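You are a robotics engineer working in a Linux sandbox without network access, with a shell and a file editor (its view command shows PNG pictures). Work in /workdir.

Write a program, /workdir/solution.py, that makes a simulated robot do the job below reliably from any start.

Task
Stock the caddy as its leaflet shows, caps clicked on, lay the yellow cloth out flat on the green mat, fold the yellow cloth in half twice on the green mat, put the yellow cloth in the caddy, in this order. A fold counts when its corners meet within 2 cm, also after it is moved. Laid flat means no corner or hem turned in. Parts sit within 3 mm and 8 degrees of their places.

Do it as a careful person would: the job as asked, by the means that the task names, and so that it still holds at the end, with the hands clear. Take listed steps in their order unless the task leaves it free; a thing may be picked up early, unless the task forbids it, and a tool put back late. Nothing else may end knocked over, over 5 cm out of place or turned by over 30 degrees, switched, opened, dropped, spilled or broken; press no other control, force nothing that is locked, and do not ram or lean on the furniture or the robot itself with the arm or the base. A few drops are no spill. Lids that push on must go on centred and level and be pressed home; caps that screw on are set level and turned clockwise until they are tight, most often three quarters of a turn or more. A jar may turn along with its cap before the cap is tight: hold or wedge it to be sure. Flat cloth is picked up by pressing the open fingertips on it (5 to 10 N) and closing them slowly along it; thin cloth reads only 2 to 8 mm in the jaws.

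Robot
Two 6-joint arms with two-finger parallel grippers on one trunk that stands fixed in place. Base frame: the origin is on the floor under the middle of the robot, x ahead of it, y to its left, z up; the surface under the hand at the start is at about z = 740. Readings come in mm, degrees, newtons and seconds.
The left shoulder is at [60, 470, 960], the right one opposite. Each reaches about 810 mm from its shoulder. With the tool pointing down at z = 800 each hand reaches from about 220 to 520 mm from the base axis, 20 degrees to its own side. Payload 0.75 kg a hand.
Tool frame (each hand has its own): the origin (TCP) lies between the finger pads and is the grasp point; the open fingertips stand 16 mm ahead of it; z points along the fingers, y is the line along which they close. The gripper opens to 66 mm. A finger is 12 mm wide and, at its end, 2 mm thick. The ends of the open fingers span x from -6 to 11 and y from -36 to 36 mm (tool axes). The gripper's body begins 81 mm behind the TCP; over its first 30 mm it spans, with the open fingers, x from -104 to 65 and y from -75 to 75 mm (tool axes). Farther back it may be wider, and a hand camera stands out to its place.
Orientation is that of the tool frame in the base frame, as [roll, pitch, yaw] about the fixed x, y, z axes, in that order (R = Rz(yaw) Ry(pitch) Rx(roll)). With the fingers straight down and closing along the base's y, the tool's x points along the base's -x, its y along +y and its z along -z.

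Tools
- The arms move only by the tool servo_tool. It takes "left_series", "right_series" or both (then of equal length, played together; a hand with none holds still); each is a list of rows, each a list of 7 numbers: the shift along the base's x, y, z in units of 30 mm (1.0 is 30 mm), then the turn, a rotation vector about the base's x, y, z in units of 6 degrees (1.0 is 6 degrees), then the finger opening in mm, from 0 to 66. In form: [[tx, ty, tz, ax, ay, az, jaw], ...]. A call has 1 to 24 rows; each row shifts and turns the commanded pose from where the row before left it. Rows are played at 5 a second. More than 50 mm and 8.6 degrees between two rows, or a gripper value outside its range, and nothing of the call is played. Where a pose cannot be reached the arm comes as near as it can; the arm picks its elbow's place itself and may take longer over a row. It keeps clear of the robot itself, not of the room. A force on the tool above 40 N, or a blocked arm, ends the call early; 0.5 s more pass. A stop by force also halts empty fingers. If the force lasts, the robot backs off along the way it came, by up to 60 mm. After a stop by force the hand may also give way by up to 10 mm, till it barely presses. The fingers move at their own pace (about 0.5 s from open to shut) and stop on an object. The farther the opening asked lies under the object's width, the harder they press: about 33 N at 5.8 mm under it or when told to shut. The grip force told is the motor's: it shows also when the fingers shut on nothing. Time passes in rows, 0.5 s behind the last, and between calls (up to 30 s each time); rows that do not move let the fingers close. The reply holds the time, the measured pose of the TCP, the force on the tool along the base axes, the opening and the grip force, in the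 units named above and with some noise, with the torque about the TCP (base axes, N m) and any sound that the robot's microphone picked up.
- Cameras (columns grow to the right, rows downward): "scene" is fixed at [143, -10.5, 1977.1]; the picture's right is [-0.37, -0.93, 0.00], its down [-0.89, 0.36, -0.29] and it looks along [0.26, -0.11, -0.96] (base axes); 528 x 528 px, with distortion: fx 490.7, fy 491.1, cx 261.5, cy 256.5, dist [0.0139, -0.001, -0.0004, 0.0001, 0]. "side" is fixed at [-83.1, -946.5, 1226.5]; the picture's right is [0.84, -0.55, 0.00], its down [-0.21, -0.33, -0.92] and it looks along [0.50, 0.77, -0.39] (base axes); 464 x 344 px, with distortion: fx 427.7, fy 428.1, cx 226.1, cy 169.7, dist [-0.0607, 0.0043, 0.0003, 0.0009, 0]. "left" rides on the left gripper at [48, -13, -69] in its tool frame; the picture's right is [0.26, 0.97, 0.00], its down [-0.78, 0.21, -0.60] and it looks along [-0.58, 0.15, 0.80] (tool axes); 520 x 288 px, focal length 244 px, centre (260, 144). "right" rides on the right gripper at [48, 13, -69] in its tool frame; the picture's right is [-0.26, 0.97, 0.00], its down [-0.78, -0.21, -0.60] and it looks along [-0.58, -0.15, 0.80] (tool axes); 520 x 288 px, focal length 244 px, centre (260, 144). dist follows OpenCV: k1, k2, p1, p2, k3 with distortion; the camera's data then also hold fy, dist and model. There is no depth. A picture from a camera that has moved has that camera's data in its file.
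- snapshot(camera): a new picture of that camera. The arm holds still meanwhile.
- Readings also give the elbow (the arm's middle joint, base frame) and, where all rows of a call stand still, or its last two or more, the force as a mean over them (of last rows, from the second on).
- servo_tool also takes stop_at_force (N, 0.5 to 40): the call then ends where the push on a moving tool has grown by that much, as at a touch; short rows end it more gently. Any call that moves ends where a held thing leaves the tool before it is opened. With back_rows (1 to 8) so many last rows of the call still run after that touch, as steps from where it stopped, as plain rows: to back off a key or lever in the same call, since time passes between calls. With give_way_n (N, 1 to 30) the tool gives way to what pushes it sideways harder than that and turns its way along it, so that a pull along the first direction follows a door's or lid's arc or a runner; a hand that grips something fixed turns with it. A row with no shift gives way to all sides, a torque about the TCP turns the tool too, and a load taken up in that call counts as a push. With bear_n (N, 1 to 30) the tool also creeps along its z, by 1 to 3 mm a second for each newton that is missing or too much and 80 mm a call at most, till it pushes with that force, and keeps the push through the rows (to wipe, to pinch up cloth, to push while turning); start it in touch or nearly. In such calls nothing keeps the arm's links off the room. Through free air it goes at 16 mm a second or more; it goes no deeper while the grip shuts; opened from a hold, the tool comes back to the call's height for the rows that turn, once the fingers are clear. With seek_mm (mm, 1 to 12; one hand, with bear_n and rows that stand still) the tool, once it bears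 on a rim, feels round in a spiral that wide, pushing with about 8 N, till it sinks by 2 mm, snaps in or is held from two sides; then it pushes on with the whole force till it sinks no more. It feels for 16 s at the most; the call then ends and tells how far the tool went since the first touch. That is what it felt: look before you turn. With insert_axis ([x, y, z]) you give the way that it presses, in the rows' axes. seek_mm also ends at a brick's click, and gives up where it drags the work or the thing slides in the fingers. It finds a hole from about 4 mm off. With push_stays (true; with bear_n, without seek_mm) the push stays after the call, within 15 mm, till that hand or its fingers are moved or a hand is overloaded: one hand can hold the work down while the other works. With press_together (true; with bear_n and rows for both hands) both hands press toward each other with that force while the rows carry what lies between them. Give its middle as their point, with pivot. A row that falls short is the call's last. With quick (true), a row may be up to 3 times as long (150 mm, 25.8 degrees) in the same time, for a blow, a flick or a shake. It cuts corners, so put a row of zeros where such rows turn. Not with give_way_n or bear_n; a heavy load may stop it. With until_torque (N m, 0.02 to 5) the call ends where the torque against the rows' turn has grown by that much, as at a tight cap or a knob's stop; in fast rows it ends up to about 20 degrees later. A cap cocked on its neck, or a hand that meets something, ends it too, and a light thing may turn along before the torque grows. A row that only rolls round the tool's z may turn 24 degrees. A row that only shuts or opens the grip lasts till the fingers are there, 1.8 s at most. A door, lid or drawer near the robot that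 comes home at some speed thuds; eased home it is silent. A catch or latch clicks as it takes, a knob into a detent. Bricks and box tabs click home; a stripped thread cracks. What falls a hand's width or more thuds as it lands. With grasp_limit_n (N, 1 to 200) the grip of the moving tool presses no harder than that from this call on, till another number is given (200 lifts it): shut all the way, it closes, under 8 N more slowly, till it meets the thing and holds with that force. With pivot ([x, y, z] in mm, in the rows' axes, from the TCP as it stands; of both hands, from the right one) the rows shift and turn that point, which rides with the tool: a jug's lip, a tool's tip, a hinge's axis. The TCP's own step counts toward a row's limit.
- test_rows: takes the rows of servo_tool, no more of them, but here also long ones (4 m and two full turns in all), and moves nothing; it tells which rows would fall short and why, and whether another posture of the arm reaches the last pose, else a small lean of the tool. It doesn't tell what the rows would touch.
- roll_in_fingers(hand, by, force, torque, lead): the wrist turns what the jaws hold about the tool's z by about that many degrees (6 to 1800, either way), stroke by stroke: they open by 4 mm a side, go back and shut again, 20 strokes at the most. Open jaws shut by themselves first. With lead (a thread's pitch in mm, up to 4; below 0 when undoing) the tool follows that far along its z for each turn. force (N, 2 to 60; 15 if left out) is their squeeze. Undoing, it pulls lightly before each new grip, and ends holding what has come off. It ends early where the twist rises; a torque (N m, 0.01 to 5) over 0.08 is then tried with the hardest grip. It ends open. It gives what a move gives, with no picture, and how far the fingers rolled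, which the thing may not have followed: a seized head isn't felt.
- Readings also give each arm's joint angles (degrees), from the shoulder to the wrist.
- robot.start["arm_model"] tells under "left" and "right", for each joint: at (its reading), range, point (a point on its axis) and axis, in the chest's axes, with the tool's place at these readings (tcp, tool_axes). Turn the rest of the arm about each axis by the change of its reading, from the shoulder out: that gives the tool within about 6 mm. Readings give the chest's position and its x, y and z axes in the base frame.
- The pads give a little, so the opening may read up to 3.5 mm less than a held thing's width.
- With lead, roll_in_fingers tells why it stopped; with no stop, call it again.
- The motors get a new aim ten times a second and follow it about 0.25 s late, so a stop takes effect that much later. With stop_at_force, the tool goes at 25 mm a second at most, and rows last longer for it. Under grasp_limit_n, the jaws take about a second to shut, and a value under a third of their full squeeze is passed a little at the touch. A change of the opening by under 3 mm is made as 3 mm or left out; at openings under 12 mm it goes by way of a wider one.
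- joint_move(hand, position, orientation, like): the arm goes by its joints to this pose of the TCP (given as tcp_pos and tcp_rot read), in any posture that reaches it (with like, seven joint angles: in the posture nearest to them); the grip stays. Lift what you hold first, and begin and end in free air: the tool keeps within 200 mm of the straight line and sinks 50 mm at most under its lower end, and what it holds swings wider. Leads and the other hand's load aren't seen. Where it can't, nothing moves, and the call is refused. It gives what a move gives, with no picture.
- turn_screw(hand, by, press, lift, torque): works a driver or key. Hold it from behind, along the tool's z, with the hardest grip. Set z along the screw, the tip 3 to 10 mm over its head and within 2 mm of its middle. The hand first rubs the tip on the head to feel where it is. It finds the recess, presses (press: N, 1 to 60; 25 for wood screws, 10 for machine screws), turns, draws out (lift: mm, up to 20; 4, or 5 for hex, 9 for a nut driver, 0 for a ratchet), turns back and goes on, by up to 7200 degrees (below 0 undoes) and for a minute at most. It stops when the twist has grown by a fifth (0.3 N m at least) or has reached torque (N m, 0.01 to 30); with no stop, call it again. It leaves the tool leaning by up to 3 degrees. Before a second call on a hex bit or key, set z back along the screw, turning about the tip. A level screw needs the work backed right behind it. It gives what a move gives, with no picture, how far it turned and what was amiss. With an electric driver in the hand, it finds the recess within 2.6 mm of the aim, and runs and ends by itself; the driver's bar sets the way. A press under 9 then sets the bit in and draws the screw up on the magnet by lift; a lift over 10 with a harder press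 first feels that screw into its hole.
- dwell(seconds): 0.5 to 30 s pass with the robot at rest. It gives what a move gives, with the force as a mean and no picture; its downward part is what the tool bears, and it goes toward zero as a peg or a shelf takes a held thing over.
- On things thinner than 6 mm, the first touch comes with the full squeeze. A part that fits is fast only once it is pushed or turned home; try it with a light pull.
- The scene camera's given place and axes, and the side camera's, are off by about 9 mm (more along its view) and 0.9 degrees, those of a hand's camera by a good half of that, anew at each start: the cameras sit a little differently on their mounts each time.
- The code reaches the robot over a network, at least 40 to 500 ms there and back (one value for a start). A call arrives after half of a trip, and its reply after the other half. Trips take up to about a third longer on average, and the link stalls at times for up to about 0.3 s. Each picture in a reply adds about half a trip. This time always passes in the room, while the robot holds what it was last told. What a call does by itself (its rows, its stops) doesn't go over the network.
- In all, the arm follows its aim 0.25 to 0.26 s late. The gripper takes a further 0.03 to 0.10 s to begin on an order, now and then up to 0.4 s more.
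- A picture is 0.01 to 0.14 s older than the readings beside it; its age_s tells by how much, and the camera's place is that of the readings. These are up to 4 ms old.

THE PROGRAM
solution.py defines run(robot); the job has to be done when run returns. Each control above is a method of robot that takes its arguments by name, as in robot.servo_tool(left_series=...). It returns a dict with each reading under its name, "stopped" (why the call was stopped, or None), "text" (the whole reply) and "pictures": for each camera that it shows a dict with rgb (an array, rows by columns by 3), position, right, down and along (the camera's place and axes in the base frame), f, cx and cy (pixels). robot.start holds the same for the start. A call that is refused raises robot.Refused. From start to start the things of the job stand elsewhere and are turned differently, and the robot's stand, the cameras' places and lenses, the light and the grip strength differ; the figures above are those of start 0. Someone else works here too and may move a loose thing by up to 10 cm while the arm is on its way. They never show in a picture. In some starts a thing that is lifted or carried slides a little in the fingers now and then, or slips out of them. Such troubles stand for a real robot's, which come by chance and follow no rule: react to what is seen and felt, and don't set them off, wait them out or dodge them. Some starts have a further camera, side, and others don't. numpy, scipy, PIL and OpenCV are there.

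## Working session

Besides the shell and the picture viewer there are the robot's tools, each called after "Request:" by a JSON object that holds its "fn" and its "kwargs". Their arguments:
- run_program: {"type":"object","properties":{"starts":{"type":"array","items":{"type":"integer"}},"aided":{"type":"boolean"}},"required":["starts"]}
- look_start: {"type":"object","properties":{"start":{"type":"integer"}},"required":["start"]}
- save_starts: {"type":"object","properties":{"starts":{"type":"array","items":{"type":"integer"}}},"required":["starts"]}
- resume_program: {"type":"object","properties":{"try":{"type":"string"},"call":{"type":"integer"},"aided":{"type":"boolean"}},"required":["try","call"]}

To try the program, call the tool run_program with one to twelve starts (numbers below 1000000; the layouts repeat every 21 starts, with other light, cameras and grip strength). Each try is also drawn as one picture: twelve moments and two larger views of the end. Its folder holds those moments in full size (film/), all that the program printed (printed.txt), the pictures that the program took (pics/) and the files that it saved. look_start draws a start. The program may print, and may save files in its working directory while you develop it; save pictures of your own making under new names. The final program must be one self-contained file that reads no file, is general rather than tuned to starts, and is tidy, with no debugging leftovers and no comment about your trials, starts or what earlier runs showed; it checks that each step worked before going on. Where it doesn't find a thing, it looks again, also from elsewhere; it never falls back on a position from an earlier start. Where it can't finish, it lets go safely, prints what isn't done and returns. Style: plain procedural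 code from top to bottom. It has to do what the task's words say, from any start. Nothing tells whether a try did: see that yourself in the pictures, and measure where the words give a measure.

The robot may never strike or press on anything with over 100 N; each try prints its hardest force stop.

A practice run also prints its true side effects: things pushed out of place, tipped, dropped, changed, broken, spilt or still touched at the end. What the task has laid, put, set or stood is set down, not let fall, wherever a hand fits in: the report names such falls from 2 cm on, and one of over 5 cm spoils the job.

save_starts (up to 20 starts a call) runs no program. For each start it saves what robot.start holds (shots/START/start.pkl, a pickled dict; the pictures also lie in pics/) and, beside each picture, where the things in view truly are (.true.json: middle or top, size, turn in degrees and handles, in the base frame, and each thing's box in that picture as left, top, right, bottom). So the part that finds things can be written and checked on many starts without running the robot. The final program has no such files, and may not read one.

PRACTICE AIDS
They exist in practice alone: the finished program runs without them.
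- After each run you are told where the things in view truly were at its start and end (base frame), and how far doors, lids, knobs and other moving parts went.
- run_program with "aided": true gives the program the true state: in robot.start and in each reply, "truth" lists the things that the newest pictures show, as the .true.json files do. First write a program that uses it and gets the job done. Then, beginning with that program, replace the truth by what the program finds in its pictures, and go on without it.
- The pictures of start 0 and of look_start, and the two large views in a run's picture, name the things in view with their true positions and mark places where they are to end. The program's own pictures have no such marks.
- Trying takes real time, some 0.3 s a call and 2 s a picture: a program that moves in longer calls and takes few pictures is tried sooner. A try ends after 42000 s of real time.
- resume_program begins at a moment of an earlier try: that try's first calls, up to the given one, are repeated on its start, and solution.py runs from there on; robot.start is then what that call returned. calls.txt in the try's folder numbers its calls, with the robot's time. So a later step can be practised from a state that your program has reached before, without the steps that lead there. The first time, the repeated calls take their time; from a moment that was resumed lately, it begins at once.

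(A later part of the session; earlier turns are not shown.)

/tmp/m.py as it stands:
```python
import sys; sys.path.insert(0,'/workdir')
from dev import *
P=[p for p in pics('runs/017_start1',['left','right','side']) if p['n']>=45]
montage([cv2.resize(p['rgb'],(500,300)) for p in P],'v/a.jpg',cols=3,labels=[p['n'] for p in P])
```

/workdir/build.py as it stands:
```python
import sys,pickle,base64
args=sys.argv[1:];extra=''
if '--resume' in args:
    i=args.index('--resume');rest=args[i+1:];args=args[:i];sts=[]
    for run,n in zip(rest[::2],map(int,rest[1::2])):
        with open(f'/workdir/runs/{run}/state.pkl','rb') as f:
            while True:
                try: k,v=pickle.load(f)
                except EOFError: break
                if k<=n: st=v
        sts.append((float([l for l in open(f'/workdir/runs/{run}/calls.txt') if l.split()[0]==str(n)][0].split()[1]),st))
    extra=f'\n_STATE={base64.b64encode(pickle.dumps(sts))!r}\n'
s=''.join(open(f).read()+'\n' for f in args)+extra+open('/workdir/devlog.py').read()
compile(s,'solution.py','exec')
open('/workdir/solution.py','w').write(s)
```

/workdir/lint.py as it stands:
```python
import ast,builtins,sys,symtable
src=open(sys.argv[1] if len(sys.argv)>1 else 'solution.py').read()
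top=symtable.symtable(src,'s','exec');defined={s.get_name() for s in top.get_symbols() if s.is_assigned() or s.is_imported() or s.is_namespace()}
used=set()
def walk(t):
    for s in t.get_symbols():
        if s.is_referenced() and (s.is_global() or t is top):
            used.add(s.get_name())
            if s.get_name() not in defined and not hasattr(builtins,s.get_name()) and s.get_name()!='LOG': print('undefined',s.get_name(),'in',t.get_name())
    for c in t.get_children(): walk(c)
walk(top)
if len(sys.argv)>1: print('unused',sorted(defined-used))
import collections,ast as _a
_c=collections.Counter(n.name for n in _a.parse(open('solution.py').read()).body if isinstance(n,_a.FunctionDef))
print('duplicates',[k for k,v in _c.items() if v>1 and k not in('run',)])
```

View /workdir/v/a.jpg

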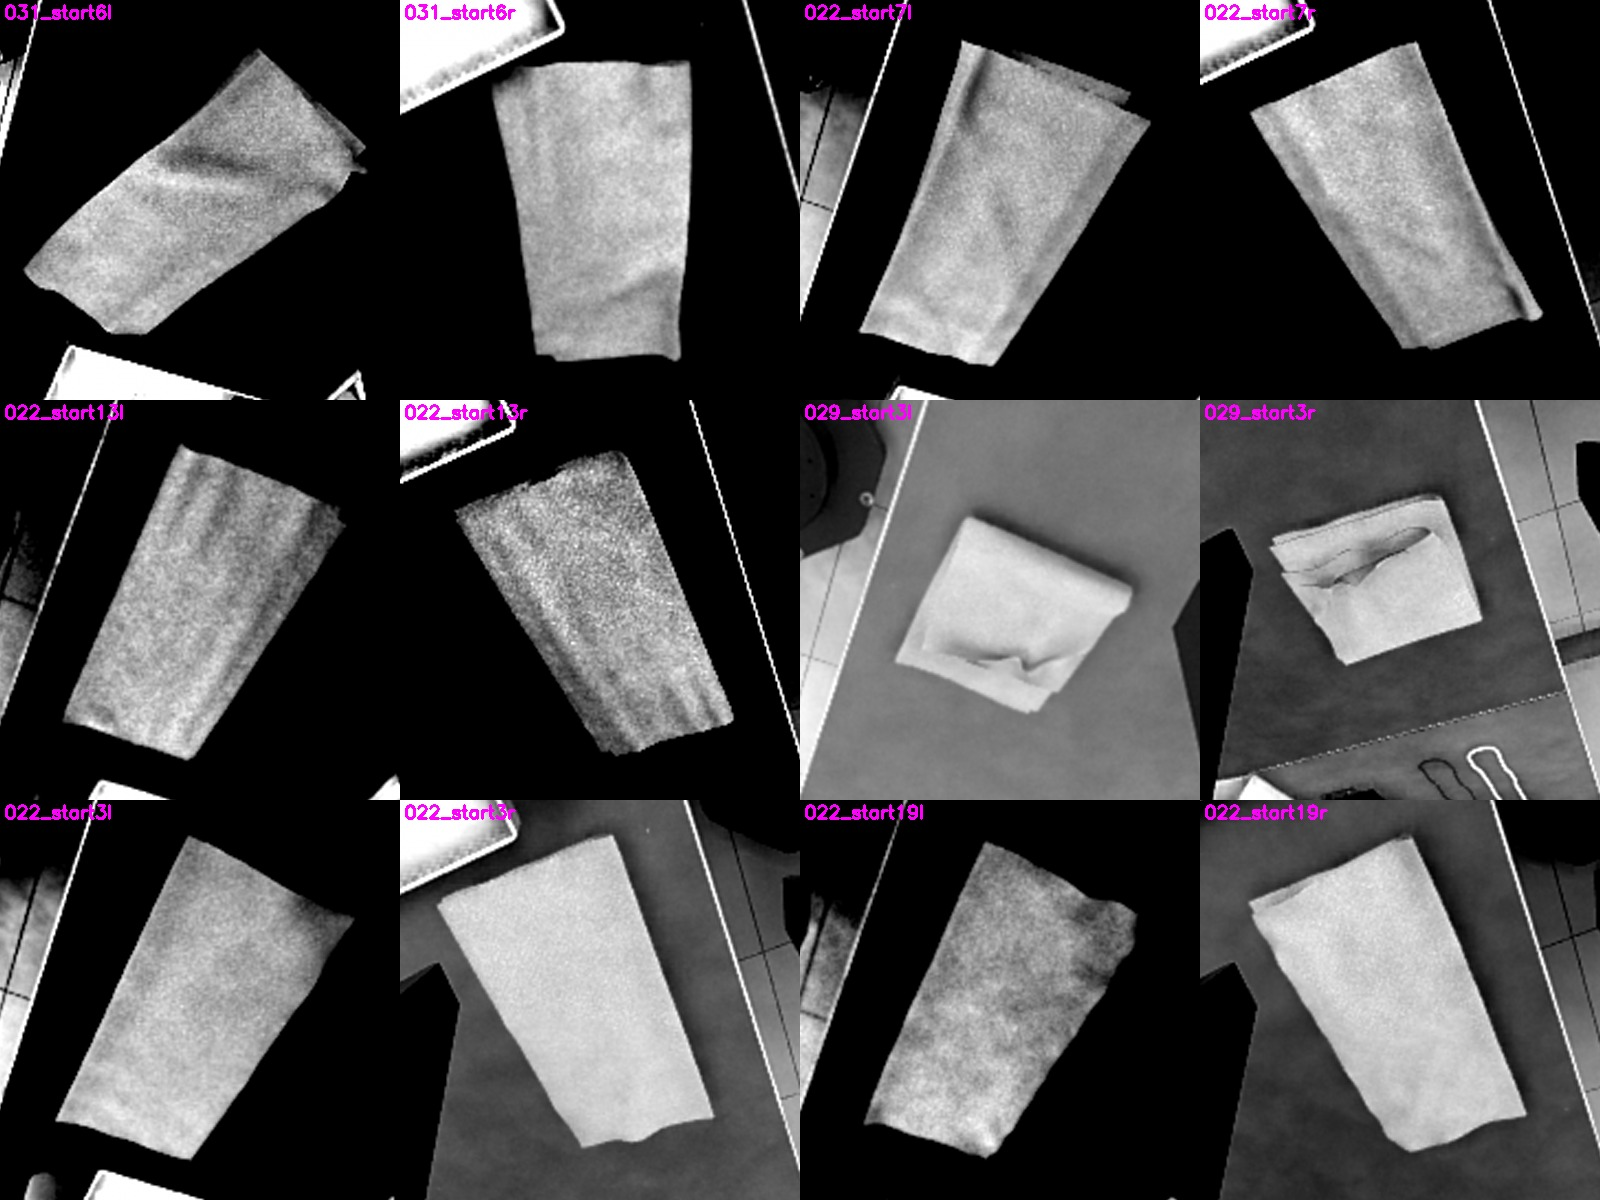

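```bash
cd /workdir && ls && wc -l src/*.py exp/*.py && cat b.sh
```

```text
b.sh
build.py
cal1.pkl
cal1.py
cal2.py
cal3.py
cq.py
cs.py
cv.py
dev.py
devlog.py
err.txt
exp
fing.py
fing2.py
fz.py
kz.py
lint.py
m2.py
mkcal.py
mont.py
offl.py
ov.py
pics
pol.py
reg.py
replay.py
runs
sh.py
shots
solution.py
src
start0
t1.py
t10.py
t11.py
t12.py
t13.py
t14.py
t15.py
t16.py
t17.py
t18.py
t19.py
t2.py
t20.py
t21.py
t22.py
t23.py
t24.py
t3.py
t4.py
t5.py
t6.py
t7.py
t8.py
t9.py
two.sh
v
   263 src/calib.py
    96 src/cam.py
   286 src/cloth.py
   209 src/fold.py
   103 src/kin.py
   175 src/motion.py
   186 src/parts.py
   443 src/stock.py
    44 src/survey.py
    44 exp/c1.py
    20 exp/c2.py
    31 exp/c3.py
    33 exp/c4.py
    15 exp/c5.py
    15 exp/c6.py
    18 exp/c7.py
    26 exp/c8.py
    20 exp/c9.py
    28 exp/cf.py
    38 exp/cl.py
   281 exp/cloth_021.py
    13 exp/e1.py
    22 exp/e2.py
    26 exp/e3.py
    15 exp/e4.py
    12 exp/e5.py
    15 exp/e6.py
    11 exp/e7.py
    43 exp/f2.py
    16 exp/f3.py
    30 exp/f4.py
    15 exp/f5.py
   182 exp/fold_021.py
    55 exp/lib0.py
     1 exp/tab.py
    38 exp/tr.py
  2868 total
#!/bin/sh
# b.sh exp/x.py : library + experiment -> solution.py
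cd /workdir; L=""; for m in kin cam motion calib survey parts stock cloth fold; do [ -f src/$m.py ] && L="$L src/$m.py"; done
python3 build.py $L "$@"
python3 lint.py
```

```bash
cd /workdir && cat src/cloth.py
```

```text
# ---------------------------------------------------------------- seeing the cloth

SIDE = 290.0
CELL = 1.5
LEFTWARD = {"left": 1, "right": -1}
HEAPED, FLAT = (2, 12, 24, 36), (2,)  # the heights at which the cloth is looked for


def learn_scene():
    """Puts the scene camera right on the caddy, and finds the mat's front edge with it."""
    raw = look("scene")
    fits = [fitted_to_caddy(view, (6, 4, 2.5)) for view in aimed_at_caddy(raw, 2.5, 3)]
    view = max(fits, key=lambda fit: len(fit[1][0]))[0]
    S["model"]["scene"] = np.r_[turn_vector(raw["R"].T @ view["R"]), raw["R"].T @ (view["t"] - raw["t"])]
    learn_colour_cast("scene", [view])
    xs, ys = S["caddy"][0] + np.arange(-330, -140), S["caddy"][1] + np.arange(-100, 400, 20)
    places = np.dstack([*np.meshgrid(xs, ys), np.full((len(ys), len(xs)), TABLE)])
    mat = ndimage.minimum_filter1d(sample(mat_colour(view), project(view, places)) > 0.5, 9)
    S["front"] = np.percentile([xs[row.argmax()] - 4 for row in mat if row.any()], 30)
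    dbg("scene", S["model"]["scene"], [len(f[1][0]) for f in fits], S["front"], S["caddy"])


def on_mat(depth, aside):
    """The place on the mat so far behind its front edge and so far left of the caddy's middle."""
    return np.array([S["front"] + depth, S["caddy"][1] + aside, TABLE])


def cloth_chart(views, middle, heights, reach=330):
    """The table seen from above round a place: which cells hold the cloth, and where the first cell lies.

    A cell holds it if, at one of the heights, no view shows the mat there and one shows cloth; two must higher up."""
    steps = np.arange(-reach, reach, CELL)
    places = np.dstack([*np.meshgrid(middle[0] + steps, middle[1] + steps), np.full((len(steps),) * 2, TABLE)])
    maps = [np.dstack([(1 + colour_map(view, colour)) * view["free"] for colour in ("cloth", "mat")]).astype(np.float32)
            for view in views]
    cloth = 0
    for height in heights:
        seen = np.sort([cv2.remap(both, project(view, places + height * UP).astype(np.float32), None, cv2.INTER_LINEAR) - 1
                        for view, both in zip(views, maps)], 0)[-2:]
        agreed = seen[-1 if height == heights[0] else 0, ..., 0]
        cloth = np.maximum(cloth, np.minimum(agreed, 1 - seen[-1, ..., 1]))
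    labels, count = ndimage.label(ndimage.binary_closing((cloth > 0.35) & (places[..., 0] > S["front"]), iterations=2))
    largest = 1 + np.argmax(np.bincount(labels.ravel(), minlength=2)[1:])
    return ndimage.binary_fill_holes(labels == largest), places[0, 0]


def depth_map(chart):
    """A function that tells how far points lie inside the cloth's outline."""
    depth = CELL * (ndimage.distance_transform_edt(chart[0]) - ndimage.distance_transform_edt(~chart[0]))
    return lambda points: sample(depth, (points - chart[1])[..., :2] / CELL, -99.0)


def area_of(chart):
    """The cloth's outline as a share of its whole area."""
    return chart[0].sum() * (CELL / SIDE)**2


def middle_of(chart):
    return chart[1] + CELL * at(ndimage.center_of_mass(chart[0])[::-1], 0)


def outline_of(chart):
    """Points 2 mm apart round the cloth, anticlockwise."""
    contour = max(cv2.findContours(chart[0].astype(np.uint8), cv2.RETR_EXTERNAL, cv2.CHAIN_APPROX_NONE)[0], key=len)
    points = chart[1] + CELL * np.c_[ndimage.gaussian_filter1d(contour[::-1, 0] + 0.0, 1, axis=0, mode="wrap"), np.zeros(len(contour))]
    way = np.r_[0, np.cumsum(np.linalg.norm(np.diff(points, axis=0), axis=1))]
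    return np.column_stack([np.interp(np.arange(0, way[-1], 2), way, column) for column in points.T])


def tips_of(outline):
    """The outline's points that stick out: index, and how unlike a clean corner each is."""
    def arms(reach):
        return [(np.roll(outline, k, 0) - outline) / np.linalg.norm(np.roll(outline, k, 0) - outline, axis=1)[:, None]
                for k in (-reach, reach)]

    angles = [np.degrees(np.arctan2(np.cross(a, b)[:, 2], (a * b).sum(1))) % 360 for a, b in map(arms, (7, 14, 26))]
    sharpness = (angles[0] + angles[1]) / 2
    found = np.flatnonzero((sharpness == ndimage.minimum_filter1d(sharpness, 25, mode="wrap")) & (sharpness < 155))
    return [(i, np.mean([max(angle[i] - 97, 0.6 * (87 - angle[i]), 0) for angle in angles])) for i in found]


def rectangle_of(outline):
    """The corners, anticlockwise, of the four straight sides that fit an outline, and how far each lies off it."""
    corners = np.c_[cv2.boxPoints(cv2.minAreaRect(outline[:, :2].astype(np.float32))), np.full(4, TABLE)]
    corners = corners[np.argsort([heading(corner - corners.mean(0)) for corner in corners])]
    for width in (25, 8):
        lines = []
        for a, b in zip(corners, np.roll(corners, -1, 0)):
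            share, off = (outline - a) @ (b - a) / np.sum((b - a)**2), np.cross(unit(b - a), outline - a)[:, 2]
            near = (np.abs(share - 0.5) < 0.44) & (np.abs(off) < width)
            slope, start = np.polyfit(share[near], off[near], 1) if near.sum() > 15 else (0, 0)
            ends = [[*(end + by * np.cross(UP, unit(b - a)))[:2], 1] for end, by in ((a, start), (b, start + slope))]
            lines.append(np.cross(*ends))
        meets = np.cross(np.roll(lines, 1, 0), lines)
        corners = np.c_[meets[:, :2] / meets[:, 2:], np.full(4, TABLE)]
    rim = np.vstack([np.linspace(a, b, 60, endpoint=False) for a, b in zip(corners, np.roll(corners, -1, 0))])
    gaps = np.linalg.norm(rim[:, None] - outline, axis=2)
    return corners, max(gaps.min(1).max(), gaps.min(0).max())


def sides_of(corners):
    return np.linalg.norm(np.roll(corners, -1, 0) - corners, axis=1)


def overlook(hand, middle):
    """A pose from which a hand's camera has the whole cloth in view, from the hand's own side."""
    camera, options = camera_in_tool(hand), []
    for azimuth in range(40, 111, 14):
        for lean in range(-8, 21, 7):
            for distance in (400, 450, 500):
                R = tool_frame(-azimuth * LEFTWARD[hand], lean)
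                pose = pose_with(camera["t"] + distance * camera["R"][:, 2], middle - 30 * R[:, 0], R)
                options.append((strain(hand, pose) + abs(azimuth - 82) / 5 + abs(lean) / 3 + abs(distance - 480) / 12, pose))
    return min(options, key=lambda option: option[0])[1]


def find_cloth():
    """Looks at the cloth with the scene camera and both hands' cameras. Returns the views and its middle."""
    swing(PARKED, OPEN)
    views = [look("scene")]
    for search in (None, on_mat(200, 300), on_mat(200, 560), on_mat(170, 0)):
        if search is not None:
            hand = "left" if search[1] > S["caddy"][1] + 100 else "right"
            views.append(look_from(hand, overlook(hand, search)))
        chart = cloth_chart(views, on_mat(250, 270), (10,), 520)
        if area_of(chart) > 0.05:
            break
    else:
        raise Stuck("the cloth is nowhere to be seen")
    middle = middle_of(chart)
    swing({hand: overlook(hand, middle) for hand in HANDS}, OPEN)
    return views[:1] + [look(hand) for hand in HANDS], middle


def has_moved(views, middle, hands):
    """True if these hands' cameras now see bare mat where the views showed the cloth."""
    before = ndimage.binary_erosion(cloth_chart(views, middle, HEAPED)[0], iterations=7)
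    now = cloth_chart(views + [look(hand) for hand in hands], middle, HEAPED)[0]
    dbg("lost", round((before & ~now).sum() * CELL**2))
    return (before & ~now).sum() * CELL**2 > 400


# ---------------------------------------------------------------- handling the cloth

FINGERTIP = np.array([5.0, 0, TIP])
PINCH_OPENING = 50.0
GRIPPER = np.vstack(gripper_pieces(PINCH_OPENING))


def tip_pose(place, azimuth, lean):
    """The pose that puts the lowest part of the fingers' ends at a place."""
    return pose_with(FINGERTIP + [np.clip(lean / 3, -5, 5), 0, 0], place, tool_frame(azimuth, lean))


def tip_of(hand):
    p, R = tool_pose(hand)
    return p + R @ FINGERTIP


def holds(hand):
    return S["shut"] + 0.6 < reading(hand, "gripper_width") < 25


def stance(hand, places, azimuth):
    """How awkward it is to have the fingertips at these places with this azimuth, and the best lean for it."""
    options = []
    for lean in range(0, 41, 5):
        poses = [tip_pose(place, azimuth, lean) for place in places]
        cost = lean / 4 + max(strain(hand, pose) for pose in poses)
        if cost < min(options, default=(999,))[0]:
            room = min(clearance(GRIPPER @ pose[1].T + pose[0]) for pose in poses)
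            options.append((cost + 12 * max(0, 10 - room), lean))
    return min(options)


def hands_apart(poses):
    clouds = [GRIPPER[::3] @ R.T + p for p, R in poses.values()]
    return np.linalg.norm(clouds[0][:, None] - clouds[1], axis=2).min()


def hover(poses, opening):
    return swing({hand: shifted(pose, 110 * UP) for hand, pose in poses.items()}, opening)


def touch_down(poses, force):
    """Brings the fingertips down on the cloth and has them bear on it. False if something was in the way."""
    return all(follow({hand: [shifted(pose, height * UP)] for hand, pose in poses.items()}, step=26)
               for height in (28, 10, 1)) and press(poses, force)


def lift_off(hands, by=110):
    follow({hand: [shifted(tool_pose(hand), by * UP)] for hand in hands}, step=30)


def close_on_cloth(hands):
    """Closes the fingers slowly and gently. True if all these hands then hold something."""
    jaws = np.arange(S["shut"], max(S["jaw"][hand] for hand in hands) - 3, 4)[::-1]
    send({hand: np.array([[0, 0, -0.004, 0, 0, 0, jaw] for jaw in jaws]) for hand in hands}, grasp_limit_n=S["limit"])
    still(hands, [S["shut"]] * 2)
    dbg("pinch", [(h, tip_of(h), reading(h, "gripper_width")) for h in hands], [reading(h, "grasp_force") for h in hands])
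    return all(holds(hand) for hand in hands)


def pinch(poses, force=7):
    """Presses the open fingertips on the cloth at these poses and closes them along it. True if all hold it."""
    return touch_down(poses, force) and close_on_cloth(poses)


def let_go(hands):
    """Opens the fingers and draws them back along their own line."""
    still(hands, [12, 20, 28, 34])
    follow({hand: [shifted(tool_pose(hand), -25 * tool_pose(hand)[1][:, 2])] for hand in hands}, step=14)
    lift_off(hands)


def slide(strokes, force=6):
    """Presses shut fingertips on the cloth and draws it along. A stroke is a start and an end for a hand."""
    starts = {}
    for hand, stroke in strokes.items():
        (cost, lean), azimuth = min((stance(hand, stroke, radial(hand, stroke[0]) + by), radial(hand, stroke[0]) + by)
                                    for by in (0, 25, -25, 50, -50))
        if cost < 150:
            starts[hand] = tip_pose(stroke[0], azimuth, lean)
    if starts and hover(starts, 0) and touch_down(starts, force):
        follow({hand: [shifted(tool_pose(hand), strokes[hand][1] - strokes[hand][0])] for hand in starts},
               step=8, push=-force * UP)
        dbg("slid", [(h, tip_of(h) - strokes[h][1]) for h in starts])
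        lift_off(starts)


def held_line():
    """The middle of the line between both hands' fingertips, the yaw square to it, and half its length."""
    left, right = tip_of("left"), tip_of("right")
    return (left + right) / 2, wrap(heading(left - right) - 90), np.linalg.norm(left - right) / 2


def stretch():
    """Draws the hands apart until the cloth between them holds them back."""
    for step in range(16):
        _, yaw, before = held_line()
        done = follow({hand: [shifted(tool_pose(hand), 7 * side * towards(yaw + 90))] for hand, side in LEFTWARD.items()})
        half = held_line()[2]
        if not done or step and half - before < 4.5 or half > 0.62 * SIDE:
            break
    dbg("stretched", step, round(2 * half))


def carried(hand, place, R):
    """A pose with the fingertips at a place, tipped away from the shoulder as far as the arm's reach asks."""
    across = np.cross(towards(radial(hand, place)), UP)
    for by in range(0, 60, 2):
        pose = pose_with(FINGERTIP, place, turn(by * across) @ R)
        if wrist_span(hand, pose) < 578:
            break
    return pose


def line_poses(middle, yaw, half, tilt=0):
    """Poses for both hands at the ends of a line: its middle, the yaw square to it, half its length, the fingers' tilt."""
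    lean = max(6, (110 - half) * 0.7)
    return {hand: carried(hand, middle + side * half * towards(yaw + 90),
                          turn(-tilt * towards(yaw + 90)) @ tool_frame(yaw - 87 * side, lean)) for hand, side in LEFTWARD.items()}


def carry(stations, step=28):
    """Leads both hands through stations, each of which has a pose for either."""
    return follow({hand: [station[hand] for station in stations] for hand in HANDS}, step=step)


def trail(end, direction, length, tilt=0):
    """The way, with the fingers' tilt, that lays down what hangs so far from the fingertips and ends at a place."""
    return [(end - back * length * direction + height * UP, share * tilt)
            for back, height, share in ((1.1, length + 25, 0), (1.08, length, 0), (0.88, 0.82 * length, 0.3),
                                        (0.45, 0.34 * length + 8, 0.8), (0.18, 0.1 * length + 16, 1), (0, 20, 1))]


def set_down(hands):
    """Lowers whatever these hands hold of the cloth onto the mat, and lets go."""
    for hand in hands:
        if holds(hand):
            (_, R), tip, goal = tool_pose(hand), tip_of(hand), on_mat(150, 280 + 70 * LEFTWARD[hand])
            if tip[2] > TABLE + 30:
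                go(hand, *[carried(hand, at(goal, z), tool_frame(radial(hand, goal), 0)) for z in (max(tip[2], TABLE + 150), TABLE + 35)], step=28)
        let_go([hand])
        swing({hand: PARKED[hand]}, OPEN)
```

```bash
cd /workdir && cat src/fold.py
```

```text
# ---------------------------------------------------------------- spreading the cloth

TOP_OPENING = 46.0


def top_grip(hand, depth, tip, azimuth, turns):
    """The cost and pose of the best pinch near a tip with both fingers well on the cloth, which takes its top layer."""
    places, options = tip + grid(*[np.arange(-90, 91, 3)] * 2, 0), []
    for by in turns:
        ends = [side * TOP_OPENING / 2 * towards(azimuth + by + 90) for side in (-1, 1)]
        costs = np.linalg.norm(places - tip, axis=1) + sum(4 * np.maximum(0, S["margin"] - depth(places + end)) for end in ends)
        cost, lean = stance(hand, [places[costs.argmin()]], azimuth + by)
        options.append((cost + abs(by) / 5 + (costs.min() - 45) / 3, tip_pose(places[costs.argmin()], azimuth + by, lean)))
    return min(options, key=lambda option: option[0])


def hem_grip(hand, corner, along, outward):
    """The cost and pose of a pinch across a hem near its corner, with one finger just off the cloth."""
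    place = corner + 22 * along - 19 * outward
    cost, lean = stance(hand, [place], heading(along))
    return cost, tip_pose(place, heading(along), lean)


def tip_costs(outline, avoided):
    """The outline's tips, each made the dearer the nearer it is to places that are to be avoided."""
    return [(i, cost + sum(30 * ramp(np.linalg.norm((outline[i] - place)[:2]), 95, 65) for place in avoided)
             + 25 * (outline[i, 0] < S["front"] + 6)) for i, cost in tips_of(outline)]


def best_pair(chart, avoided):
    """Grips for both hands at two tips, if possible the ends of a hem: cost, poses, opening, and if the hem is sure."""
    outline, depth, pairs = outline_of(chart), depth_map(chart), []
    tips = tip_costs(outline, avoided)
    for a, cost_a in tips:
        for b, cost_b in tips:
            length = np.linalg.norm(outline[b] - outline[a])
            if length > 190:
                off = np.cross(np.roll(outline, -a, 0)[:(b - a) % len(outline)] - outline[a], outline[b] - outline[a])[:, 2] / length
                unlike_hem = 0.7 * off.max() - 0.15 * off.min() + 0.15 * abs(SIDE - length) + max(0, length - SIDE - 20)
                pairs.append((cost_a + cost_b + min(unlike_hem, 60 + 0.15 * abs(400 - length)), a, b, length))
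    best = (300, None, None, False)
    for cost, a, b, length in sorted(pairs)[:6]:
        outward = np.cross(unit(outline[b] - outline[a]), UP)
        sure = area_of(chart) > 0.8 and cost < 25 and abs(length - SIDE) < 14
        for left, right in ((outline[a], outline[b]), (outline[b], outline[a])):
            along = unit(right - left)
            if cost < best[0] and along[1] < 0.2:
                grips = {hand: hem_grip(hand, tip, side * along, outward) if sure else
                         top_grip(hand, depth, tip, heading(side * along), range(-60, 61, 15))
                         for (hand, side), tip in zip(LEFTWARD.items(), (left, right))}
                poses = {hand: grip[1] for hand, grip in grips.items()}
                total = cost + 0.5 * sum(grip[0] for grip in grips.values()) + 5 * max(0, 55 - hands_apart(poses))
                if total < best[0] and max(grip[0] for grip in grips.values()) < 150:
                    best = total, poses, PINCH_OPENING if sure else TOP_OPENING, sure
    return best


def best_tip(chart, avoided):
    """The cost, hand and pose for the tip of the cloth that is best taken by one hand."""
    outline, depth, options = outline_of(chart), depth_map(chart), []
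    for i, cost in tip_costs(outline, avoided):
        for hand in HANDS:
            effort, pose = top_grip(hand, depth, outline[i], radial(hand, outline[i]), range(-80, 81, 20))
            options.append((cost + 0.7 * effort + 60 * (hand == "right"), hand, pose))
    return min(options, key=lambda option: option[0])


def trail_out(hand):
    """Lifts the cloth by the tip that one hand holds and trails it out on the mat beside the caddy."""
    tip, R = tip_of(hand), tool_pose(hand)[1]
    start = on_mat(125, max(165, -80 - S["caddy"][1]))
    if hand == "left":
        path = [place for place, _ in trail(start + 363 * towards(72), towards(72), 330)]
    else:
        path = [start + [60, 30, 220], start + [30, 90, 35]]
    poses = [carried(hand, place, tool_frame(radial(hand, place), 0)) for place in path]
    return go(hand, carried(hand, tip + 70 * UP, R), carried(hand, at(tip, TABLE + 220), R), *poses, step=32) and holds(hand)


def laying_way(direction, half):
    """The stations that lay the cloth out along a direction, within reach and clear of the stocked caddy, or None."""
    for travel in (145, 130, 115, 100):
        for aside in int(max(281, 146 + half)) + np.arange(0, 40, 8):
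            way = [line_poses(place, 0, half) for place, _ in trail(on_mat(195 + travel * direction[0], aside), direction, 250)]
            p, R = way[-1]["right"]
            if R[2, 2] < -0.75 and clearance(GRIPPER @ R.T + p) > 11:
                return way
    return None


def lay_out(middle, taut):
    """Lifts the cloth with both hands and lays it out, the held edge first. Returns the way it went, or None."""
    line, yaw, half = held_line()
    away = (line - middle) @ towards(yaw) > 0
    shift = on_mat(175, 285) - line
    if not carry([line_poses(line + 60 * UP, yaw, half)]
                 + [line_poses(line + share * shift + (100 + 230 * share**0.6) * UP, yaw * (1 - share), half)
                    for share in np.linspace(0.2, 1, 5)]):
        return None
    if not taut:
        stretch()
        half = held_line()[2]
    direction = towards(0 if away and half < SIDE / 2 and laying_way(towards(0), half) else 180)
    way = laying_way(direction, half)
    return direction if way and carry(way, 26) and all(holds(hand) for hand in HANDS) else None


def smooth(corners, direction):
    """Draws the cloth against a direction by the two corners on that side, which pulls out the hem opposite."""
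    pair = sorted(sorted(corners, key=lambda corner: corner @ direction)[:2], key=lambda corner: -corner[1])
    across, strokes = unit(pair[0] - pair[1]), {}
    for (hand, side), corner in zip(LEFTWARD.items(), pair):
        start = corner + 24 * direction - 22 * side * across
        strokes[hand] = start, start - 55 * direction + 10 * side * across
    slide(strokes)


def is_flat(corners, flaw):
    diagonals = np.linalg.norm(corners[:2] - corners[2:], axis=1)
    return flaw < 8 and sides_of(corners).min() > SIDE - 13 and abs(diagonals[0] - diagonals[1]) < 22


def spread_cloth():
    """Lays the cloth out flat. Returns its corners, with the views that show them."""
    avoided, laid = [], None
    for attempt in range(S["rounds"]):
        views, middle = find_cloth()
        chart = cloth_chart(views, middle, FLAT)
        corners, flaw = rectangle_of(outline_of(chart))
        report("see %d" % attempt); dbg("  area", round(area_of(chart), 2), "flaw", round(flaw, 1), sides_of(corners).round())
        if is_flat(corners, flaw) and np.linalg.norm(middle - on_mat(185, 285)) < 70:
            return corners, views
        if laid is not None and area_of(chart) > 0.75 and sides_of(corners).min() > SIDE - 65:
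            smooth(corners, laid)
            avoided, laid = [place - 40 * laid for place in avoided], None
            continue
        laid = None
        if area_of(chart) < 0.8:
            chart = cloth_chart(views, middle, HEAPED)
        cost, poses, opening, taut = best_pair(chart, avoided) if attempt else (0, None, 0, False)
        dbg("  hem", round(cost), taut)
        if poses is None:
            cost, hand, pose = best_tip(chart, avoided)
            poses, opening = {hand: pose}, TOP_OPENING
        dbg("  grips", round(cost), [(h, (p + R @ FINGERTIP).round()[:2], round(heading(-R[:, 0]))) for h, (p, R) in poses.items()])
        swing({hand: PARKED[hand] for hand in HANDS if hand not in poses})
        if not hover(poses, opening):
            avoided += [pose[0] for pose in poses.values()]
            continue
        if has_moved(views, middle, poses):
            continue
        if not (descend(hand, shifted(pose, 10 * UP), (30, 0)) and close_on_cloth(poses) if attempt == 0 and S["plain"] else pinch(poses)):
            avoided += [pose[0] for hand, pose in poses.items() if not holds(hand)]
            let_go(poses)
            continue
        laid = lay_out(middle, taut) if len(poses) == 2 else None
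        if laid is None and not (len(poses) == 1 and trail_out(*poses)):
            dbg("fold: dropped", [reading(h, "gripper_width") for h in HANDS])
            set_down(poses)
            avoided = []
            continue
        avoided = [tip_of(hand) for hand in poses]
        let_go(poses)
    raise Stuck("the cloth could not be laid out flat")


# ---------------------------------------------------------------- folding the cloth

def side_of(corners, azimuth):
    """The middle of the side that faces an azimuth, and the direction from there into the cloth."""
    middles = (corners + np.roll(corners, -1, 0)) / 2
    i = np.argmax(middles @ towards(azimuth))
    return middles[i], unit(middles[i - 2] - middles[i])


def fold_first(corners, views, tilt):
    """Pinches the middles of both side hems, so that the halves hang together, and lays them down."""
    poses = {}
    for hand, side in LEFTWARD.items():
        edge, inward = side_of(corners, 90 * side)
        poses[hand] = tip_pose(edge + 14 * inward, heading(inward), stance(hand, [edge + 14 * inward], heading(inward))[1])
    if not hover(poses, PINCH_OPENING) or has_moved(views, corners.mean(0), HANDS) or not pinch(poses):
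        return False
    line, yaw, half = held_line()
    way = [line_poses(place, 0, half + 1, by) for place, by in trail(on_mat(75, max(268, 20 - S["caddy"][1])), towards(180), 125, tilt)]
    return (carry([line_poses(line + height * UP, yaw, half + 1) for height in (80, 165)] + way[:1], 24) and carry(way[1:], 20)
            and all(holds(hand) for hand in HANDS))


def fold_second(corners, views, leftward):
    """Pinches the middles of the strip's long sides, the open one across both its hems, and lays the halves down."""
    (near, across), (far, _) = side_of(corners, 180), side_of(corners, 0)
    places = {"left": far - 19 * across, "right": near + 13 * across}
    poses = {"left": tip_pose(places["left"], heading(across) - 90, max(10, stance("left", [places["left"]], heading(across) - 90)[1])),
             "right": min((tip_pose(places["right"], heading(across) + by, 40) for by in (0, 6, 12, 18, 24)),
                          key=lambda pose: max(wrist_span("right", pose), 585))}
    dbg("  gap", hands_apart(poses), [strain(h, p) for h, p in poses.items()])
    if not hover(poses, PINCH_OPENING) or has_moved(views, corners.mean(0), HANDS) or not pinch(poses):
        return False
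    line = held_line()[0]
    held = {hand: (tip_of(hand) - line, tool_pose(hand)[1]) for hand in HANDS}
    end = at([line[0], max(S["caddy"][1] + 195, 15) + 65 * leftward], TABLE)
    way = [place for place, _ in trail(end, towards(90 * leftward), 125)]
    for stations, step in (([line + 80 * UP, line + 165 * UP, way[0]], 24), (way[1:], 20)):
        if not follow({hand: [carried(hand, place + offset * [1, 1, 0], R) for place in stations] for hand, (offset, R) in held.items()}, step=step):
            return False
        shots()
    return all(holds(hand) for hand in HANDS)
```

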